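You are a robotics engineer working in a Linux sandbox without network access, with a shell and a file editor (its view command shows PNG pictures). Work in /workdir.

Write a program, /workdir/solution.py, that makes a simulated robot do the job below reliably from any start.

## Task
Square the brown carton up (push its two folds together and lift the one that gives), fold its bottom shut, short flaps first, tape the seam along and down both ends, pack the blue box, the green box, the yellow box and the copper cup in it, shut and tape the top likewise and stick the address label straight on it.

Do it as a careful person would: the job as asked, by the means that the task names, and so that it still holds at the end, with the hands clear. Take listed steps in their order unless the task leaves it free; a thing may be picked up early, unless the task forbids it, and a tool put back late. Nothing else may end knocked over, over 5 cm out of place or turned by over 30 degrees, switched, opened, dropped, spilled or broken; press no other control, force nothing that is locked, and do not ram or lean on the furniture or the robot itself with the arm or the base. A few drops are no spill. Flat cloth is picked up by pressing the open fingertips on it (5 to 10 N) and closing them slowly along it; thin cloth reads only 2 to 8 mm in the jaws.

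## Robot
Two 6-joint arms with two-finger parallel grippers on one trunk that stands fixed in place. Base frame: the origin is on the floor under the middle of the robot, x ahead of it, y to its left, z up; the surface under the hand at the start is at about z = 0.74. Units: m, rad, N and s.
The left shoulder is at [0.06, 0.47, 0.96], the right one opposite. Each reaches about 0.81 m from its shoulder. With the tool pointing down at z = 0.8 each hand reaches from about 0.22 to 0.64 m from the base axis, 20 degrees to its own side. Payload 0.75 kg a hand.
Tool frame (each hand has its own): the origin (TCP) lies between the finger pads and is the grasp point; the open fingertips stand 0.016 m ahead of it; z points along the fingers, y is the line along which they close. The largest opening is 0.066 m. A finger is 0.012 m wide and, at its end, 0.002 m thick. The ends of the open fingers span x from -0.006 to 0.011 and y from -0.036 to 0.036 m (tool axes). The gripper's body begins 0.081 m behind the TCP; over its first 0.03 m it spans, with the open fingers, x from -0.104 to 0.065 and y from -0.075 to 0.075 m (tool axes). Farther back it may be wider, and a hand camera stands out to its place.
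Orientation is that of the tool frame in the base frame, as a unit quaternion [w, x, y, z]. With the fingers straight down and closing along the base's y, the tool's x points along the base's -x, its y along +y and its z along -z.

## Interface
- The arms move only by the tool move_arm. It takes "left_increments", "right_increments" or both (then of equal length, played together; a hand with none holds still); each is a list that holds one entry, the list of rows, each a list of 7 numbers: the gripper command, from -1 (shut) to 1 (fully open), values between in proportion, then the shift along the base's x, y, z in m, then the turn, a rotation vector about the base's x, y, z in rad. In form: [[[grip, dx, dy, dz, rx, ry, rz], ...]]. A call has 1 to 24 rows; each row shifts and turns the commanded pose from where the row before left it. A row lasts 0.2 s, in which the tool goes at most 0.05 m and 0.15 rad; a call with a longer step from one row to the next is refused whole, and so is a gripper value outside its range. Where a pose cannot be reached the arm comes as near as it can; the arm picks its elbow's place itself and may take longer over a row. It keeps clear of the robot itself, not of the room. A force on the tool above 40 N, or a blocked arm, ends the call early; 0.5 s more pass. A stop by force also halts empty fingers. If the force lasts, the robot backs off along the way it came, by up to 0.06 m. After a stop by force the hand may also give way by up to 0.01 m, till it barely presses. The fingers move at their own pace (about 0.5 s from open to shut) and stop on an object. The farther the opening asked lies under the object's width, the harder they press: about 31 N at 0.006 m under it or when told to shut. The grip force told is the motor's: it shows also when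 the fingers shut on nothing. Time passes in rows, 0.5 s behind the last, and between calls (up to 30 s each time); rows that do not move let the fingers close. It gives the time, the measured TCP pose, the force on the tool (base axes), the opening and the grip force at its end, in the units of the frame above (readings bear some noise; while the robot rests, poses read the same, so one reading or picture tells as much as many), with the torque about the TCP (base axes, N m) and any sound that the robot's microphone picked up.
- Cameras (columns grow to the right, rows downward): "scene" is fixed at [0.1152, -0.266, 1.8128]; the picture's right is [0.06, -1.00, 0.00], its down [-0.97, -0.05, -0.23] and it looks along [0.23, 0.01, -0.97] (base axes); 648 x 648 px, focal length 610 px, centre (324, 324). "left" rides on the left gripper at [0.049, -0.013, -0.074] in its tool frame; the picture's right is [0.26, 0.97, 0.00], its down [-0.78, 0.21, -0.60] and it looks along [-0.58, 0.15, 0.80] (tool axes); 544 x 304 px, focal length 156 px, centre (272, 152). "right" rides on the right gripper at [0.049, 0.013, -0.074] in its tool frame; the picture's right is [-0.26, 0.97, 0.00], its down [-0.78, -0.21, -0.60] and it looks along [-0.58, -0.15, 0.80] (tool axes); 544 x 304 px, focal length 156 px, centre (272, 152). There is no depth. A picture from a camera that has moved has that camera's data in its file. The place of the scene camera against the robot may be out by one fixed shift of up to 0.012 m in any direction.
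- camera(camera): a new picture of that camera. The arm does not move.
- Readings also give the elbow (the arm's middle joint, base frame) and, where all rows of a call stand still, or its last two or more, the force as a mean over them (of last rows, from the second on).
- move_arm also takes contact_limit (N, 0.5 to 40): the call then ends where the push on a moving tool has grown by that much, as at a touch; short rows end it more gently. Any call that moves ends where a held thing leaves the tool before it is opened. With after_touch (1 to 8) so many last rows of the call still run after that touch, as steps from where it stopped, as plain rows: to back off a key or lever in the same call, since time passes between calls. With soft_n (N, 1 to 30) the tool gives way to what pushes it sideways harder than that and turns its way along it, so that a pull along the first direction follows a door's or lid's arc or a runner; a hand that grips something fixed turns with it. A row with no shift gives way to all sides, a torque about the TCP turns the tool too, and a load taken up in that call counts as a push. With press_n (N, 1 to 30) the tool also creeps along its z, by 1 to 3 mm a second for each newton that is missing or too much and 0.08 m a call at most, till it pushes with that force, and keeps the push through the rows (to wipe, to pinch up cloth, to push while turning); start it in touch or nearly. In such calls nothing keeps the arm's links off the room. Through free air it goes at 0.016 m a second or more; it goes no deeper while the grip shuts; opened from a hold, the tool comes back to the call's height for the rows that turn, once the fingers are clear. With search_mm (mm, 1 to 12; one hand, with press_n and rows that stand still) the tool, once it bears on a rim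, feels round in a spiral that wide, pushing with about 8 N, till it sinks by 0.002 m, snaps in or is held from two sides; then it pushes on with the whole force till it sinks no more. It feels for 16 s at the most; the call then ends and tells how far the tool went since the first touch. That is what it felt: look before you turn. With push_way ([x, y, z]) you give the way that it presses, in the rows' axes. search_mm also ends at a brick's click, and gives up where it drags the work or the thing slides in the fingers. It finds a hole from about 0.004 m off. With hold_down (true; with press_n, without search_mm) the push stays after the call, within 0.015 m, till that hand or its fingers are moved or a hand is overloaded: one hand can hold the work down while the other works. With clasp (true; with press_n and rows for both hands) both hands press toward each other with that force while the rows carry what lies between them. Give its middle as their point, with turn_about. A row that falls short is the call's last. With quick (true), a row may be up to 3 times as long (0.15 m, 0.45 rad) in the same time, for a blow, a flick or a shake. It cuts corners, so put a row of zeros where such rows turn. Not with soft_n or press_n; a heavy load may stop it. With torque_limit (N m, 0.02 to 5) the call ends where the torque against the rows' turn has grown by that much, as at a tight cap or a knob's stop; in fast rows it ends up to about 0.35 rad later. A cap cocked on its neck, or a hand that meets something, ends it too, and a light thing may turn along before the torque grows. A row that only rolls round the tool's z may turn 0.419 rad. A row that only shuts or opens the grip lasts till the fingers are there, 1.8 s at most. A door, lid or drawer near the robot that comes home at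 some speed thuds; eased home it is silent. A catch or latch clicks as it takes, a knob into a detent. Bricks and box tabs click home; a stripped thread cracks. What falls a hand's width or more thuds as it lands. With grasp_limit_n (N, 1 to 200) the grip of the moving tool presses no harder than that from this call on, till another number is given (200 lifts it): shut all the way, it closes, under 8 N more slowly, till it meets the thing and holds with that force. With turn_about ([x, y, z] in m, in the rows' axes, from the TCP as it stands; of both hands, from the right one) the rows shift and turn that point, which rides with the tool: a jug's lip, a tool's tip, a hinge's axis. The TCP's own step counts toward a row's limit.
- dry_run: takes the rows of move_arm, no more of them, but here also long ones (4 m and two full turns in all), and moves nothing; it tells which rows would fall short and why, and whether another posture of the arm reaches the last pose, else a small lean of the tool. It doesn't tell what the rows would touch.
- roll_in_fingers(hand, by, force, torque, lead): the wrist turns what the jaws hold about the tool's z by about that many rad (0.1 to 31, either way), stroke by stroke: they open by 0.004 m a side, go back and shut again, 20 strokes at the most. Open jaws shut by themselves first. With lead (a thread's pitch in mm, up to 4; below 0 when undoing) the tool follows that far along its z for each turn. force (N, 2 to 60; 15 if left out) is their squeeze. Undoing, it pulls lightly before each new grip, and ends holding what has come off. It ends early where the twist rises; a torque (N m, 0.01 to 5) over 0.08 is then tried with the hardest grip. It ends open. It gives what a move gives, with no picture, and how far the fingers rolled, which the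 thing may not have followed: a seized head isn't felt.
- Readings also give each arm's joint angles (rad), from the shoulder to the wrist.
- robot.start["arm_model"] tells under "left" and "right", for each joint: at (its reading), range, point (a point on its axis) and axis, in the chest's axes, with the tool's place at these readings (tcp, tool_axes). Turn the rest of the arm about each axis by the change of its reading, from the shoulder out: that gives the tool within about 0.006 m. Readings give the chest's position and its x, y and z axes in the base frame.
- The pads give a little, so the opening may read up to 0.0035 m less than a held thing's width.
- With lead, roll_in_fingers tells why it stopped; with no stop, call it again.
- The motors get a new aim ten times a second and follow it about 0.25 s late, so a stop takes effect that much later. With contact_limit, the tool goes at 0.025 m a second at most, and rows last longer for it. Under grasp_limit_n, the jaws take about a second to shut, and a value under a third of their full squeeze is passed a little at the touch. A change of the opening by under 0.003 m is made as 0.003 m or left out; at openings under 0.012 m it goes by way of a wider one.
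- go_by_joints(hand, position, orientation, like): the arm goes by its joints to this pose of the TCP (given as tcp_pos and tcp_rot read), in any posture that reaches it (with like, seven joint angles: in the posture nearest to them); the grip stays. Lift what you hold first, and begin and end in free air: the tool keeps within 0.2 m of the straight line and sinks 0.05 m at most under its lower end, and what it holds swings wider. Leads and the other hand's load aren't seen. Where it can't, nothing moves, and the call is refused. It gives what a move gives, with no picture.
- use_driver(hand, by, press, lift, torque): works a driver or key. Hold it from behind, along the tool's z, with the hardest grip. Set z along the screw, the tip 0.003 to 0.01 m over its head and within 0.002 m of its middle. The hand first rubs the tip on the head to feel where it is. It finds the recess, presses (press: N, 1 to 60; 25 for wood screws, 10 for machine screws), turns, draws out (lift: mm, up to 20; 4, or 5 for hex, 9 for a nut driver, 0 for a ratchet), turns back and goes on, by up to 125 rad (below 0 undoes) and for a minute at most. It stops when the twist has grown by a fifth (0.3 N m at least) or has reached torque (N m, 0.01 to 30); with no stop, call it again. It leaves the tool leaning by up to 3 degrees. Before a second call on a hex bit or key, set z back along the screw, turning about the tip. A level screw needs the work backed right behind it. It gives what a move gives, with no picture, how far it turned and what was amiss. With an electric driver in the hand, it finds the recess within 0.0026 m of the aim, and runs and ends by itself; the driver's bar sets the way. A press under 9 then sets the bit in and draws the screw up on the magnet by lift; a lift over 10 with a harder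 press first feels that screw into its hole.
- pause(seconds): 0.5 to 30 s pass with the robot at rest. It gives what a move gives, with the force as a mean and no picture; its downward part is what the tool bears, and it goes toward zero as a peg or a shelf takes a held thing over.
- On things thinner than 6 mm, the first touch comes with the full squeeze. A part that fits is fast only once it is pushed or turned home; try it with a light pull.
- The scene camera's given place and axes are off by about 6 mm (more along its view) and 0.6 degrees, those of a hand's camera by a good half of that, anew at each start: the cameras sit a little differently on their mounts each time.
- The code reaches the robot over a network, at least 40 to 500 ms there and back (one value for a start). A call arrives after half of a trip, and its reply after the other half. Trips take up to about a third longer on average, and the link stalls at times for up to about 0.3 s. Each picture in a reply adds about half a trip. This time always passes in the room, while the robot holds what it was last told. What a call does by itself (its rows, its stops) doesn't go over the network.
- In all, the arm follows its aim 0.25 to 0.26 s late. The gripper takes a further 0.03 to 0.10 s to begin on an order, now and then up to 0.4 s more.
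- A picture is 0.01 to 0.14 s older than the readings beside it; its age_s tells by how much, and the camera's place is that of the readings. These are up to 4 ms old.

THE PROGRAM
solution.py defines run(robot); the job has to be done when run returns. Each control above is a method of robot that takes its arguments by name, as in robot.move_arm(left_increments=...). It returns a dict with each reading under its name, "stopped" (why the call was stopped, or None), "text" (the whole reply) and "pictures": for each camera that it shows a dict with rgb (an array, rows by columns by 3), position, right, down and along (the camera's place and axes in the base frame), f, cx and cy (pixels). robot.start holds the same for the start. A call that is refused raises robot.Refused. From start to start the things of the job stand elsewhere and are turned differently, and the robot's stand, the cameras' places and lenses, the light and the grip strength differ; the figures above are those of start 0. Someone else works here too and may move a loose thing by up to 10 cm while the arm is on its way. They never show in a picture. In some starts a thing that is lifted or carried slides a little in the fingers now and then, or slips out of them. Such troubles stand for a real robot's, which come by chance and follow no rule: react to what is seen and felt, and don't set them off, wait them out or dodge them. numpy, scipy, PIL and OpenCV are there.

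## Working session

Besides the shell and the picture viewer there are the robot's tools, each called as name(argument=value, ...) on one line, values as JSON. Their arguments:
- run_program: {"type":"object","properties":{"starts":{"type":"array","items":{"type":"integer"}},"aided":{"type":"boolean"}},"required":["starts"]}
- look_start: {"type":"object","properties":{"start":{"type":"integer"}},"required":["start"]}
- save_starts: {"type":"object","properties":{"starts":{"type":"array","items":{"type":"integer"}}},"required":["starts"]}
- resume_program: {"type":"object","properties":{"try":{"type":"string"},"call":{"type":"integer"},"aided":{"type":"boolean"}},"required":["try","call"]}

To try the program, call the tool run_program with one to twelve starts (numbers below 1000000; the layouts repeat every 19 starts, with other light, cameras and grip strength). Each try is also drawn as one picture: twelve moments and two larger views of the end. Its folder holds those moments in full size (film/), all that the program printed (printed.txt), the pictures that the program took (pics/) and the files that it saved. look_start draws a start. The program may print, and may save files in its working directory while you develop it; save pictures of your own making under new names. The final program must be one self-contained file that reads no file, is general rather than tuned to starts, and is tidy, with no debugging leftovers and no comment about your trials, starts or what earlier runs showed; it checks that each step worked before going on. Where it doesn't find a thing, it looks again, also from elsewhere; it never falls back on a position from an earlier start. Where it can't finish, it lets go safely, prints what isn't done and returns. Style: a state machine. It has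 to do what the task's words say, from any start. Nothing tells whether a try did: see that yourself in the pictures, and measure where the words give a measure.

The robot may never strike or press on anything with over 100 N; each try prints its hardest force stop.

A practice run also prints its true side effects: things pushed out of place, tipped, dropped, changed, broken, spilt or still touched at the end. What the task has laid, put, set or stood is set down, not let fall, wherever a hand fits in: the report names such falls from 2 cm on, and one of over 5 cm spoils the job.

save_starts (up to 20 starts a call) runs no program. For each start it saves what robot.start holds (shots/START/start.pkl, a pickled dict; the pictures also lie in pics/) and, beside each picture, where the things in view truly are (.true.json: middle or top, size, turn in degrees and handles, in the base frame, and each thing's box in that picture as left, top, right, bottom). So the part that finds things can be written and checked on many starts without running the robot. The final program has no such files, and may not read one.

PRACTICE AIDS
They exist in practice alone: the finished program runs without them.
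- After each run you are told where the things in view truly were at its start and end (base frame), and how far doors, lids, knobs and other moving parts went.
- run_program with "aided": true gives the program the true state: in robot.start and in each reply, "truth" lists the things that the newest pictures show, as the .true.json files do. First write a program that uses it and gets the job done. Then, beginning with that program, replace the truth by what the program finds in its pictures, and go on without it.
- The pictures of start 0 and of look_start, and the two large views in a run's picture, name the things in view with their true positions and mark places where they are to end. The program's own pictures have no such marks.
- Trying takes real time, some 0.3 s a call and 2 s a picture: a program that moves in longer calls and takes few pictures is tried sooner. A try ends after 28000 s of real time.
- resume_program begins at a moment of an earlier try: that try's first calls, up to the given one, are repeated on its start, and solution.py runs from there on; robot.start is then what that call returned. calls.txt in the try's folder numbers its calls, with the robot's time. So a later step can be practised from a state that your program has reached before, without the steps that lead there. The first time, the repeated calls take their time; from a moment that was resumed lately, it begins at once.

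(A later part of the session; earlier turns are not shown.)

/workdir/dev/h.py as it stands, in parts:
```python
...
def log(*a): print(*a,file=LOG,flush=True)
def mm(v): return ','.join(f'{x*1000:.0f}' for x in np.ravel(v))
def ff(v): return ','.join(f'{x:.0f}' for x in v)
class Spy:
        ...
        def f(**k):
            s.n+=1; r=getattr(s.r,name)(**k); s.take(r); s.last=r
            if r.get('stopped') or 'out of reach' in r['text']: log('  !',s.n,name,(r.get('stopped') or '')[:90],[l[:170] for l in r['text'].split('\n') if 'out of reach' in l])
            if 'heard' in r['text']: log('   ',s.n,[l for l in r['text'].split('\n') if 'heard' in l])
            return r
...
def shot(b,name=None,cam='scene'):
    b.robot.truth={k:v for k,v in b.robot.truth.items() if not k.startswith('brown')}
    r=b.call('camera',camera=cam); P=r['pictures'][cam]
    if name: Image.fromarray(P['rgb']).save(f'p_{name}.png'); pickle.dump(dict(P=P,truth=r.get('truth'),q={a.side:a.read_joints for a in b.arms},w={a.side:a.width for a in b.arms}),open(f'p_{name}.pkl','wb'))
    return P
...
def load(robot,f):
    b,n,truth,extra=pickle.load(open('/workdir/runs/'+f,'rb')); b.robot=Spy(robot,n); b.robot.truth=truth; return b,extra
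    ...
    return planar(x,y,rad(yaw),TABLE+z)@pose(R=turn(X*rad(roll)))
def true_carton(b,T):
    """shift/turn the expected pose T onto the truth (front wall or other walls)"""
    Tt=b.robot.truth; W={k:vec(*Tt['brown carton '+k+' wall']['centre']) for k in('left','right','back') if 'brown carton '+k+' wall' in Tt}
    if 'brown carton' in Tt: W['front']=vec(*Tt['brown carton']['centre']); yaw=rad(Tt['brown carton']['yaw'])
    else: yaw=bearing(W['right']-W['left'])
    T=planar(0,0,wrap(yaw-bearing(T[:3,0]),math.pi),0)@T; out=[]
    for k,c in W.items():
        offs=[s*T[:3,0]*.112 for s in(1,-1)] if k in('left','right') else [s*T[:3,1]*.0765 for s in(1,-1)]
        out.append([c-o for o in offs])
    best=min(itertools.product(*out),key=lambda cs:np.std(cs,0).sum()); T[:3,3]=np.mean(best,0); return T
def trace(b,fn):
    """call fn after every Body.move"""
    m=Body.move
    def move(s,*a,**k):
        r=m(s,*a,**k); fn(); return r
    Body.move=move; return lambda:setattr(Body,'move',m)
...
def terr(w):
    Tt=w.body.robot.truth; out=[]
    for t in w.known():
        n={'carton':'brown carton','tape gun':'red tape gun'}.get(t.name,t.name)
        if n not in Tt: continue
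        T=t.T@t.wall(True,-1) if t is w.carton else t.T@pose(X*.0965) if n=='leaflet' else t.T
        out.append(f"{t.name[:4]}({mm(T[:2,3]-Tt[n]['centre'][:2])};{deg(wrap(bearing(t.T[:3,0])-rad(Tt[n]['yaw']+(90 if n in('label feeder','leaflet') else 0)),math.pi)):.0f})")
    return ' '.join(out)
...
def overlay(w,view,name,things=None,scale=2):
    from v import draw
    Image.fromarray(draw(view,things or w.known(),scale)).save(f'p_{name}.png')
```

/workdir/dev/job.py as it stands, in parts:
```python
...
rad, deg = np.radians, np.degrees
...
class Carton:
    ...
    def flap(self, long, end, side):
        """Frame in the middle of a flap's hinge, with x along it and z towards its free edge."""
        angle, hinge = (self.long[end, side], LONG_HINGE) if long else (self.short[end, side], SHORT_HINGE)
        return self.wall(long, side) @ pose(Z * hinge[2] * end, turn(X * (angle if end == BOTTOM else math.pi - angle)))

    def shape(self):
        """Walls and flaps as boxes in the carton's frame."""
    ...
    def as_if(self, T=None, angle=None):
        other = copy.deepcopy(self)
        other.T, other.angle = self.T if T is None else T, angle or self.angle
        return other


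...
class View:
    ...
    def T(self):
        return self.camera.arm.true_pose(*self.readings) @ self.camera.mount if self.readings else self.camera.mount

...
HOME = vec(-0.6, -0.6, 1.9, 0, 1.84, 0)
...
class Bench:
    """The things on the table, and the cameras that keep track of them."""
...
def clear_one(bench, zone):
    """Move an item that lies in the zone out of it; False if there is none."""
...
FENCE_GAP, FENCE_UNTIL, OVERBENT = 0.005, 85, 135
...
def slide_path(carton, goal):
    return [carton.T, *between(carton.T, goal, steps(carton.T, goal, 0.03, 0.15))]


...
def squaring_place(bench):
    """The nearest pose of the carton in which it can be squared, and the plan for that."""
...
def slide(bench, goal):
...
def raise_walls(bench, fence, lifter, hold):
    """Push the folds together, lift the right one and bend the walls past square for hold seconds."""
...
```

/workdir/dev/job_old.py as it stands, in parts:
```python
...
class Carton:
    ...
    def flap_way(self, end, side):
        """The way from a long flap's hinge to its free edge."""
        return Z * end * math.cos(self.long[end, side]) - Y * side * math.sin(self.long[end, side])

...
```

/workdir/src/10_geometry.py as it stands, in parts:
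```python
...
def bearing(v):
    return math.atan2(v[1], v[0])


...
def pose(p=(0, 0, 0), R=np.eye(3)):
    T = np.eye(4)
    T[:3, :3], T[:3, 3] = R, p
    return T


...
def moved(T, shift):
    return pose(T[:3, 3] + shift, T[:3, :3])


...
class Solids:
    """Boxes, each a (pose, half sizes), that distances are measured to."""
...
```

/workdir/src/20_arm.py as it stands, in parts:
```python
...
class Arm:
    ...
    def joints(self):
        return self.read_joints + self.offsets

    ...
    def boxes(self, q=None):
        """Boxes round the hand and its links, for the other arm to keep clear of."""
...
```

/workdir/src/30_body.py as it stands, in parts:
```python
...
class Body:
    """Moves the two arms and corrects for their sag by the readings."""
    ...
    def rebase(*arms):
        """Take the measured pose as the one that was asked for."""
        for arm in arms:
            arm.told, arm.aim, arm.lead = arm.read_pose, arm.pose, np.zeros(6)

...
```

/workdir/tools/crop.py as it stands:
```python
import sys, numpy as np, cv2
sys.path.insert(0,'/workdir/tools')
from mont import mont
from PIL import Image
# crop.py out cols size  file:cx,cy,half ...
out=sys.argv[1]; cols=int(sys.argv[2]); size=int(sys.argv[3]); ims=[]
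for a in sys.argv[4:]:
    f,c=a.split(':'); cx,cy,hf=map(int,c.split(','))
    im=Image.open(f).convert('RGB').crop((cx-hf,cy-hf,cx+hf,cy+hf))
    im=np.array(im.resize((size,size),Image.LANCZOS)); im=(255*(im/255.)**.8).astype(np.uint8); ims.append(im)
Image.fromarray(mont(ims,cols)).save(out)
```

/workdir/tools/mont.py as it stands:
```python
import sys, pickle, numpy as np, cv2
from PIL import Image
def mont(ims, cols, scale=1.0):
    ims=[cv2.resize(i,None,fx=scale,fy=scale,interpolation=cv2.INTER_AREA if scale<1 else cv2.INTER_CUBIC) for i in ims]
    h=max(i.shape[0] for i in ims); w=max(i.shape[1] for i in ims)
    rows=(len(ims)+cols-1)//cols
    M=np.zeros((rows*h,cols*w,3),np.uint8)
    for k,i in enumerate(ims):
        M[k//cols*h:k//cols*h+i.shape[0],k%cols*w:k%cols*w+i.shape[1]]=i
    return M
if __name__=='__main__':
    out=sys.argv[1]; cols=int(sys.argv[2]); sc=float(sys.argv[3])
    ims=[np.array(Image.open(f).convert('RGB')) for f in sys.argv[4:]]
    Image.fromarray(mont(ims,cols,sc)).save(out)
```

```bash
cd /workdir; cat src/60_turning.py src/70_packing.py
```

```text
# ---------------------------------------------------------------- moving and turning the carton

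CLASP_OPENING, CLASP_SQUEEZE = 0.04, 0.009
PINCH_OPENING = 0.05


def carton_path(carton, goal, held, hop):
    """Poses of the carton, led by its point held, to the goal. If it is to rest on another face there, the edge
    between the two faces is drawn to its last place while that point rises over it; then it rolls over this edge."""
    start = carton.T
    down, new_down = -start[2, :3], -goal[2, :3]
    rolls = abs(down @ new_down) < 0.5
    edge, axis, peak = goal[:3, 3], X, 0.0
    if rolls:
        points = corners(carton.shape())
        local = sum(d * (points @ d).max() for d in (down, new_down))
        edge, axis = apply(goal, local), goal[:3, :3] @ np.cross(new_down, down)
        peak = math.atan2((local - held) @ new_down, (local - held) @ down)

    def rolled(angle):
        return swung(goal, edge, axis * (angle - math.pi / 2)) if rolls else goal

    yaw = wrap(bearing(start[:3, 0]) - bearing(goal[:3, 0]))
    first, last = apply(start, held), apply(rolled(peak), held)
    path = [start]
    for part in np.linspace(0, 1, 2 + int(max(peak / 0.22, abs(yaw) / 0.25, np.linalg.norm(last - first) / 0.04))):
        T = rolled(peak * part)
        point = apply(T, held)
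        path.append(moved(swung(T, point, Z * yaw * (1 - part)), flat(first + (last - first) * part - point) + Z * hop))
    if rolls:
        path += [moved(rolled(peak + (math.pi / 2 - peak) * part), Z * (hop + (0.003 - hop) * part)) for part in (0.25, 0.5, 0.75, 1)]
    return np.array(path + [goal])


def clear_path(carton, path, solids):
    """Least distance between the carton, all along the path, and the solids."""
    return solids.gap([box for T in path[1:] for box in placed(T, carton.shape())])


def flap_grips(arm, carton, end, side):
    """Tool poses in the carton's frame that pinch a long flap's edge, and their costs."""
    own, along = Solids(carton.shape()), carton.flap_way(end, side)
    grips, costs = [], []
    for slant, place, flip in itertools.product(rad(np.arange(-60, 61, 15)), (-0.07, -0.035, 0, 0.035, 0.07), (1, -1)):
        R = axes(-along * math.cos(slant) + X * math.sin(slant), y=flip * np.cross(along, X))
        grip = pose(LONG_HINGE * vec(0, side, end) + along * (FLAP - 0.01) + X * place, R)
        if arm.hand_gap(grip, own, PINCH_OPENING) > 0.008:
            grips.append(grip)
            costs.append(0.15 * abs(slant) + 3 * abs(place))
    return np.array(grips), np.array(costs)


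def plan_pinch(arm, carton, end, goal, solids):
    """How one hand takes a long flap and leads the carton to the goal."""
    lying, choices = abs(carton.T[2, 1]) > 0.5, []
    for side in [int(np.sign(carton.T[2, 1]))] if lying else [1, -1]:
        path = carton_path(carton, goal, LONG_HINGE * vec(0, side, end), 0.014 if lying else 0.002)
        away = pose(carton.flap_way(end, side) * 0.045)
        grips, costs = flap_grips(arm, carton, end, side)
        path = np.concatenate([[path[0] @ away], path, [goal @ away]])
        choices.append(arm.choose(path[None] @ grips[:, None], costs, solids, PINCH_OPENING))
    return best_of(choices)


def pinch_and_lead(body, arm, choice, solids):
    body.grip(arm, PINCH_OPENING)
    body.travel(arm, choice.joints[0], solids)
    body.go({arm: choice.poses[0]}, fix=1, within=0.003)
    body.go({arm: choice.poses[1]}, pace=0.012, fix=2, within=0.0015)
    body.grip(arm, 0)
    if arm.width < 0.0008:
        raise Setback("the flap is not between the fingers")
    for T in choice.poses[2:-1]:
        body.go({arm: T}, pace=0.015, fix=1, within=0.002)
    body.grip(arm, PINCH_OPENING)
    body.go({arm: choice.poses[-1]}, fix=1, within=0.005)


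def plan_clasp(arms, carton, goal, solids):
    """For each arm, how its fingertips press on an end wall and roll the carton to the goal."""
    held = goal[2, :3] * 0.035
    path = carton_path(carton, goal, held, 0.006)
    own, plan = Solids(carton.shape()), {}
    for arm in arms:
        out = X * (1 if carton.T[1, 0] * arm.shoulder[1] > 0 else -1)
        paths, costs = [], []
        for slant, round_, flip in itertools.product(rad([10, 20, 30, 40]), rad(np.arange(0, 360, 15)), (1, -1)):
            across = vec(0, math.cos(round_), math.sin(round_))
            R = axes(-out * math.cos(slant) + across * math.sin(slant), y=flip * np.cross(X, across))
            grip = pose(out * HALF_LENGTH + held - R @ vec(0.011 if R[:, 0] @ out < 0 else -0.006, 0, 0.016), R)
            if arm.hand_gap(grip, own, CLASP_OPENING) > 0.006:
                apart = moved(grip, out * 0.025)
                paths.append(np.concatenate([[path[0] @ apart], path @ grip, [goal @ apart]]))
                costs.append(0.6 * slant)
        plan[arm] = arm.choose(np.array(paths), np.array(costs), solids, CLASP_OPENING)
        if plan[arm] is None:
            return None
    return plan


def clasp_and_lead(body, plan, solids):
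    def axis(i):
        return unit(plan[body.left].poses[i, :3, 3] - plan[body.right].poses[i, :3, 3])

    def hands(i, gap):
        return {arm: moved(choice.poses[i], -arm.sign * gap * axis(i)) for arm, choice in plan.items()}

    for arm, choice in plan.items():
        body.grip(arm, CLASP_OPENING)
        body.travel(arm, choice.joints[0], solids)
    body.go(hands(1, 0.012), fix=1)
    body.go(hands(1, 0.003), pace=0.005, fix=1, within=0.0015)
    for i in range(1, len(plan[body.left].poses) - 1):
        body.go(hands(i, -CLASP_SQUEEZE), pace=0.008, fix=1, within=0.002, loose=axis(i))
    body.move(hands(-2, 0.008), pace=0.005)
    body.move(hands(-1, 0.0), pace=0.01, fix=1, within=0.004)
# ---------------------------------------------------------------- packing

FLOOR = TABLE + 0.0068
# The hand fits into the carton only leaning, and with its fingertips no lower than this over the floor.
PACKING_TILT, PACKING_HEIGHT, PACKING_ACROSS = rad(23), 0.037, 0.038
# Places along the carton: where an item goes down, how far it sweeps the one before it aside, and where it stays.
SLOTS = {"green box": (-0.03, -0.034, -0.034), "yellow box": (0.034, -0.04, 0.034),
         "blue box": (-0.018, 0.04, 0.036), "copper cup": (-0.022, -0.022, -0.022)}


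def packing_grips(item):
    """Tool poses in the item's frame. A box is held by one end, so that the other can reach down to the floor."""
    point, pitch = vec(0, 0, item.half[2] - 0.009), 0.0
    if not item.round:
        point = vec(item.half[0] * 0.62, 0, item.half[2] - 0.012)
        along, up = point[[0, 2]] + item.half[[0, 2]]
        pitch = math.asin(PACKING_HEIGHT / math.hypot(along, up)) - math.atan2(up, along)
    return np.array([planar(0, 0, azimuth, 0) @ tips_at(point, leaning(X, PACKING_TILT - pitch)) for azimuth in azimuths(item)])


def packing_frame(carton):
    """Frame on the carton's floor with x along the seam and y away from the right arm."""
    yaw = wrap(bearing(carton.T[:3, 0]) + rad(30), math.pi) - rad(30)
    return planar(*carton.T[:2, 3], yaw, FLOOR)


def plan_packing(arm, item, carton, solids):
    """How the item, held in a packing grip, is lowered into the carton, makes room there and comes to its place."""
    frame, (enter, sweep, rest) = packing_frame(carton), SLOTS[item.name]

    def tool(along, height):
        skew = np.clip(abs(along) - 0.022, 0, 0.018) * np.sign(along) * rad(16) / 0.018
        point = vec(along, PACKING_ACROSS - 0.25 * max(height - 0.06, 0), PACKING_HEIGHT + height)
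        return frame @ tips_at(point, leaning(heading(math.pi / 2 - skew), PACKING_TILT))

    path = [tool(enter / 3, 0.165), tool(enter / 3, 0.045), tool(enter, 0.038), tool(enter, 0.005),
            tool(sweep, 0.005), tool(rest, 0.004), tool(rest, 0), tool(rest / 2, 0.045), tool(0, 0.165)]
    return arm.choose(np.array([path]), np.zeros(1), solids)
```

View /workdir/view/a.png

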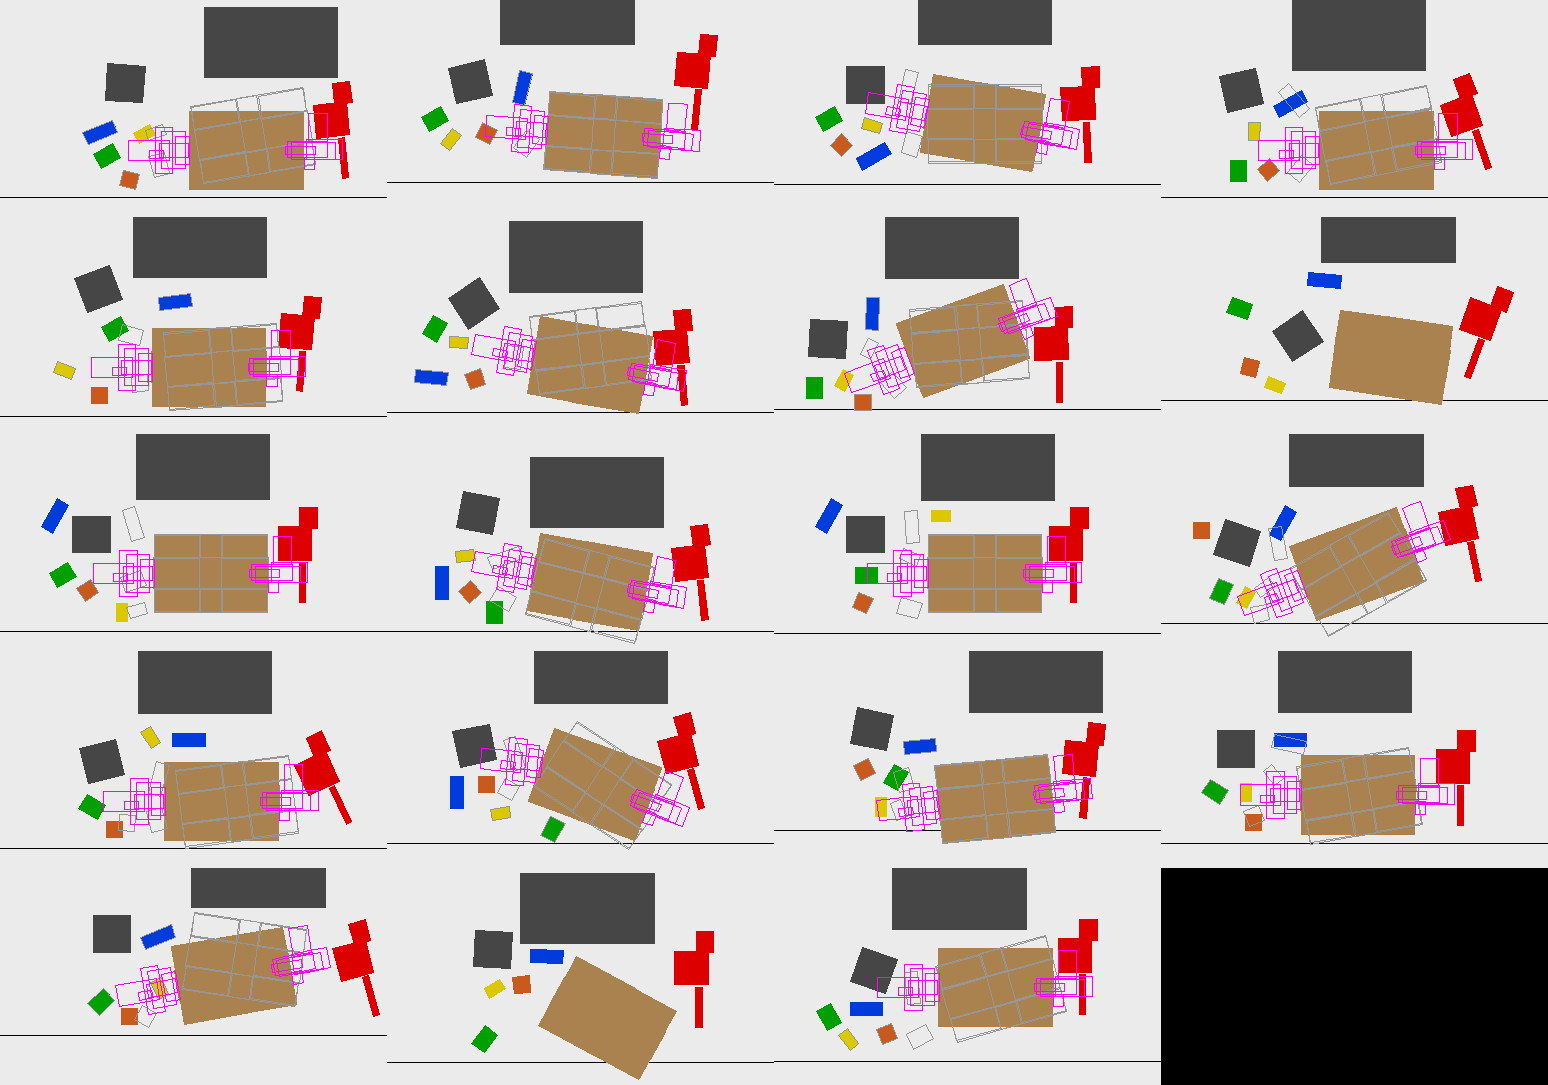

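```bash
cd /workdir; cat tools/build.py; cat > src/90_job.py <<'EOF'
# ---------------------------------------------------------------- the job


class Job:
    """The state machine. Each state looks, does what is still missing and names the next state."""

    def __init__(self, robot):
        self.body = Body(robot)
        self.bench = Bench(self.body)
        self.hold = 20

    def survey(self):
        self.bench.survey()
        return "square"

    def square(self):
        bench, carton = self.bench, self.bench.carton
        bench.refresh()
        if deg(carton.angle) > 85:
            return "stand_up"
        goal, (fence, lifter) = squaring_place(bench)
        zone = [box for T in slide_path(carton, goal) for box in carton.as_if(T).boxes()]
        zone += carton.as_if(goal, rad(OVERBENT)).boxes() + (self.body.left.boxes(fence.joints[1]) if fence else [])
        if clear_one(bench, zone):
            return "square"
        if goal is not carton.T:
            slide(bench, goal)
        else:
            raise_walls(bench, fence, lifter, self.hold)
        return "square"

    def recover(self):
        body = self.body
        body.rebase(*body.arms)
        for arm in body.arms:
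            if np.abs(arm.read_joints - HOME).max() > 0.2:
                arm.load = np.zeros((0, 4))
                body.move({arm: moved(arm.aim, Z * 0.06)})
EOF
python3 - <<'EOF'
import re
p='/workdir/dev/h.py'; s=open(p).read()
s=re.sub(r"def K\(x,y,yaw,roll\):.*?\ndef true_carton","def true_carton",s,flags=re.S)
s+='''
import traceback
def jsave(j,name,state):
    b=j.body; r=b.robot; b.robot=None; pickle.dump((j,r.n,r.truth,state),open(f'ck_{name}.pkl','wb')); b.robot=r
def jload(robot,run,n):
    import glob
    j,n,truth,state=pickle.load(open(glob.glob(f'/workdir/runs/{run}*/ck_{n}.pkl')[0],'rb')); j.body.robot=Spy(robot,n); j.body.robot.truth=truth; return j,state
def status(j):
    w=j.bench; C=w.carton; Tt=j.body.robot.truth
    if C.T is None: return ''
    a=[t['now'] for n,t in Tt.items() if n.startswith('brown') and n.endswith('wall') and 'now' in t]
    fl=lambda d:','.join(f'{deg(v):.0f}' for v in d.values())
    tf=' '.join(''.join(x[0] if x!='back' else 'k' for x in n.split()[2:4])+f"{t['now']:.0f}" for n,t in sorted(Tt.items()) if n.startswith('brown') and n.endswith('flap') and abs(t.get('now',0))>4)
    return f"C({mm(C.T[:2,3])}) y{deg(bearing(C.T[:3,0])):.0f} r{deg(math.atan2(C.T[2,1],C.T[2,2])):.0f} a{deg(C.angle):.0f}/{a and round(a[0])} s{fl(C.short)} l{fl(C.long)} [{tf}] err {terr(w).split()[0]}"
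def drive(j,state,until,limit=14,setbacks=3,pics=False):
    w=j.bench; ref=Bench.refresh
    def refresh(s,*a,**k):
        try: v=ref(s,*a,**k)
        finally: log('   ',j.body.robot.n,'seen',status(j))
        if pics: overlay(w,v,str(j.body.robot.n))
        return v
    Bench.refresh=refresh
    for k in range(limit):
        n=j.body.robot.n; jsave(j,n,state)
        if state in until or not state: break
        log(n,state); t0=time.process_time()
        try: state=getattr(j,state)()
        except Setback as e:
            log('  SETBACK',j.body.robot.n,e,[f.name for f in traceback.extract_tb(e.__traceback__)][1:]); shot(j.body,f'sb{j.body.robot.n}'); setbacks-=1
            if setbacks<=0: break
            try: j.recover()
            except Setback as e: log('  recover failed',e)
        except Exception: log(traceback.format_exc()[-900:]); break
    n=j.body.robot.n; jsave(j,n,state); log(n,'END',state,terr(w)); Bench.refresh=ref
'''
open(p,'w').write(s)
p='/workdir/src/60_turning.py'; s=open(p).read()
s=s.replace("own, along = Solids(carton.shape()), carton.flap_way(end, side)","own, along = Solids(carton.shape()), carton.flap(True, end, side)[:3, 2]").replace("carton.flap_way(end, side) * 0.045","carton.flap(True, end, side)[:3, 2] * 0.045")
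open(p,'w').write(s)
EOF
python3 tools/build.py; cat > solution.py <<'EOF'
import sys; sys.path.insert(0,'/workdir/dev'); from h import *
def run(robot):
    j=Job(Spy(robot)); drive(j,'survey',['stand_up'],limit=9,setbacks=2,pics=True)
EOF
```

```text
import glob,sys
txt='\n\n'.join(open(f).read() for f in sorted(glob.glob('/workdir/src/*.py')))
open('/workdir/dev/job.py','w').write(txt)
if 'final' in sys.argv: open('/workdir/solution.py','w').write(txt)
```

run_program(starts=[0], aided=true)

```text
start 0: the program ran to its end; ended at 339 s after 252 calls; force stops 0; side effects: none; picture: runs/081_start0/film.png
truly, at the start (base frame, m): brown carton middle [0.371, -0.263, 0.742], turned -81.0 degrees; blue box middle [0.393, 0.156, 0.756], turned 113.0 degrees; brown carton inside top [0.327, -0.271, 0.818], turned -81.0 degrees; green box middle [0.287, -0.033, 0.754], turned 15.0 degrees; yellow box middle [0.393, -0.022, 0.752], turned 109.0 degrees; copper cup middle [0.239, 0.062, 0.761], turned 165.0 degrees; address label middle [0.525, 0.078, 0.815], turned -94.0 degrees; brown carton back wall middle [0.395, -0.411, 0.751], turned to 178.0 degrees (shut 90.0, open 0.0); brown carton back bottom flap middle [0.308, -0.426, 0.751], turned to 0.0 degrees (shut 90.0, open 0.0); brown carton back top flap middle [0.483, -0.396, 0.751], turned to 0.0 degrees (shut 90.0, open 0.0); red tape gun middle [0.397, -0.602, 0.769], turned 6.0 degrees; brown carton front bottom flap middle [0.283, -0.278, 0.742], turned to 0.0 degrees (shut 90.0, open 0.0); label feeder middle [0.551, 0.076, 0.777], turned -94.0 degrees; brown carton front top flap middle [0.458, -0.249, 0.742], turned to 0.0 degrees (shut 90.0, open 0.0); brown carton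 left wall middle [0.365, -0.229, 0.748], turned to 2.0 degrees (shut 90.0, open 0.0); brown carton left bottom flap middle [0.281, -0.243, 0.748], turned to 0.0 degrees (shut 90.0, open 0.0)
truly, at the end (base frame, m): brown carton middle [0.336, -0.533, 0.784], turned -79.0 degrees; blue box middle [0.393, 0.156, 0.756], turned 113.0 degrees; green box middle [0.317, 0.132, 0.754], turned 120.0 degrees; yellow box middle [0.392, 0.008, 0.752], turned 120.0 degrees; copper cup middle [0.239, 0.062, 0.761], turned 165.0 degrees; address label middle [0.525, 0.078, 0.815], turned -94.0 degrees; brown carton back bottom flap middle [0.231, -0.493, 0.922], turned to 0.0 degrees (shut 90.0, open 0.0); brown carton right bottom flap middle [0.264, -0.624, 0.893], turned to -0.0 degrees (shut 90.0, open 0.0); brown carton back wall middle [0.318, -0.474, 0.925], turned to 88.1 degrees (shut 90.0, open 0.0); brown carton right wall middle [0.347, -0.605, 0.896], turned to 91.9 degrees (shut 90.0, open 0.0); brown carton back top flap middle [0.405, -0.455, 0.928], turned to 0.0 degrees (shut 90.0, open 0.0); brown carton right top flap middle [0.43, -0.588, 0.899], turned to -0.0 degrees (shut 90.0, open 0.0); brown carton front bottom flap middle [0.249, -0.552, 0.782], turned to 1.3 degrees (shut 90.0, open 0.0); brown carton left bottom flap middle [0.223, -0.42, 0.81], turned to 0.6 degrees (shut 90.0, open 0.0); brown carton left wall middle [0.306, -0.402, 0.813], turned to 91.9 degrees (shut 90.0, open 0.0); brown carton left top flap middle [0.389, -0.384, 0.816], turned to 0.4 degrees (shut 90.0, open 0.0)
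truly, parts that move: brown carton back wall turns from 90 (shut) to 0 (open) degrees: 178 at the start, 45 to 178 on the way, 88.1 at the end; brown carton back bottom flap turns from 90 (shut) to 0 (open) degrees: 0 at the start, 0 to 0 on the way, 0 at the end; brown carton back top flap turns from 90 (shut) to 0 (open) degrees: 0 at the start, 0 to 0 on the way, 0 at the end; brown carton front bottom flap turns from 90 (shut) to 0 (open) degrees: 0 at the start, 0 to 1.4 on the way, 1.3 at the end; brown carton front top flap turns from 90 (shut) to 0 (open) degrees: 0 at the start, 0 to 2.2 on the way, 1.4 at the end; brown carton left wall turns from 90 (shut) to 0 (open) degrees: 2 at the start, 2 to 135.1 on the way, 91.9 at the end; brown carton left bottom flap turns from 90 (shut) to 0 (open) degrees: 0 at the start, 0 to 0.6 on the way, 0.6 at the end; brown carton left top flap turns from 90 (shut) to 0 (open) degrees: 0 at the start, 0 to 0.4 on the way, 0.4 at the end
```

```bash
cd /workdir; cd $(ls -d runs/*|tail -1); pwd; cat log.txt; ls
```

```text
/workdir/runs/081_start0
0 survey
103 square
    104 seen C(369,-261) y-81 r90 a3/178 s0,0,0,0 l0,0,0,0 [] err cart(-2,2;0)
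130 square
    135 seen C(369,-261) y-81 r90 a3/178 s0,0,0,0 l0,0,0,0 [] err cart(-2,2;0)
161 square
    165 seen C(369,-261) y-81 r90 a3/178 s0,0,0,0 l0,0,0,0 [] err cart(-2,2;0)
176 square
    180 seen C(328,-240) y-90 r90 a3/178 s0,0,0,0 l0,0,0,0 [] err cart(-2,2;-0)
246 square
    249 seen C(328,-235) y-90 r90 a85/88 s0,0,0,0 l0,0,0,0 [] err cart(-8,298;-11)
  SETBACK 249 the carton is not to be seen ['square', 'refresh', 'refresh']
250 square
    251 seen C(328,-235) y-90 r90 a85/88 s0,0,0,0 l0,0,0,0 [] err cart(-8,298;-11)
  SETBACK 251 the carton is not to be seen ['square', 'refresh', 'refresh']
252 END square cart(-8,298;-11) labe(-0,4;0) tape(-2,2;-0) gree(-1,2;0) yell(-4,6;0) blue(-1,5;0) copp(-2,3;24) leaf(-0,1;0)
calls.txt
ck_0.pkl
ck_103.pkl
ck_130.pkl
ck_161.pkl
ck_176.pkl
ck_246.pkl
ck_250.pkl
ck_252.pkl
film
film.png
log.txt
p_104.png
p_135.png
p_165.png
p_180.png
p_sb249.pkl
p_sb249.png
p_sb251.pkl
p_sb251.png
pics
printed.txt
solution.py
```

```bash
cd /workdir/runs/081_start0; ls film; sed -n 180,250p calls.txt | cut -c1-60 | awk 'NR%6==1'; python3 ../../tools/crop.py ../../view/a.png 2 500 p_180.png:648,560,450 p_sb249.png:400,280,230
```

```text
00_0s.png
01_18s.png
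02_40s.png
03_63s.png
04_86s.png
05_109s.png
06_145s.png
07_179s.png
08_214s.png
09_260s.png
10_329s.png
11_339s.png
180 233.4 s camera
186 242.2 s move_arm
192 249.7 s go_by_joints
198 256.1 s move_arm
204 261.5 s move_arm
210 267.3 s move_arm
216 273.5 s move_arm
222 280.3 s move_arm
228 287.8 s go_by_joints
234 294.2 s move_arm
240 319.6 s move_arm
246 326.5 s move_arm
```

View /workdir/view/a.png

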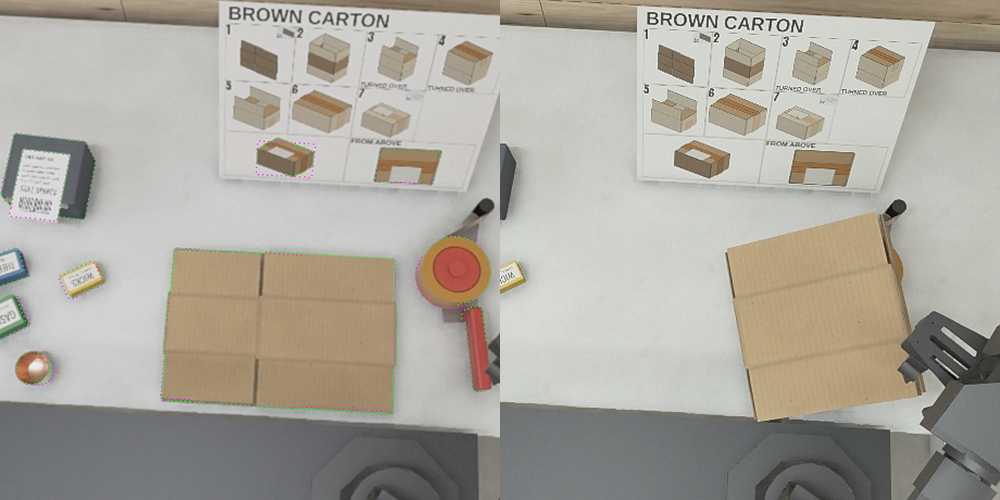

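```bash
cd /workdir/runs/081_start0; python3 -c "
from PIL import Image
print(Image.open('film/10_329s.png').size)"; sed -n 236,252p calls.txt | cut -c1-60|tr '\n' ';'; python3 ../../tools/mont.py ../../view/a.png 2 0.7 film/09_260s.png film/10_329s.png
```

```text
(640, 400)
236 296.2 s move_arm;237 297.0 s move_arm;238 317.6 s pause;239 318.8 s move_arm;240 319.6 s move_arm;241 320.9 s move_arm;242 322.1 s move_arm;243 323.4 s move_arm;244 324.5 s move_arm;245 325.7 s move_arm;246 326.5 s move_arm;247 327.8 s go_by_joints;248 329.2 s go_by_joints;249 329.2 s camera;250 333.8 s camera;251 334.2 s camera;252 338.7 s camera;
```

View /workdir/view/a.png

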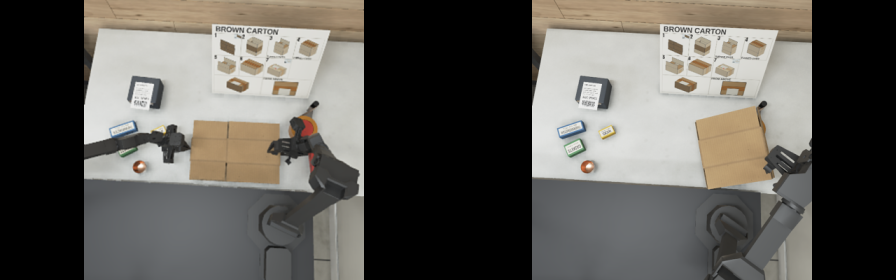

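```bash
cd /workdir; cat >> dev/h.py <<'EOF'
def walls(b,tag=''):
    T=b.robot.truth; out=[]
    for n,k in(('brown carton','f'),('brown carton left wall','l'),('brown carton right wall','r'),('brown carton back wall','k')):
        if n in T: out.append(f"{k}({mm(T[n]['centre'])})"+(f"={T[n]['now']:.0f}" if 'now' in T[n] else f"y{T[n]['yaw']:.0f}t{T[n]['tilt']}"))
    log(b.robot.n,tag,' '.join(out))
EOF
cat > solution.py <<'EOF'
import sys; sys.path.insert(0,'/workdir/dev'); from h import *
def run(robot):
    j,s=jload(robot,'081',176); b=j.body
    def fn():
        if j.bench.carton.angle>1:
            shot(b,str(b.robot.n)); walls(b,f'tcp {mm(b.right.pose[:3,3])} F {ff(b.right.force)}')
    trace(b,fn); drive(j,s,['stand_up'],limit=1,setbacks=1)
    shot(b,'e',cam='right')
EOF
```

```text
(no output)
```

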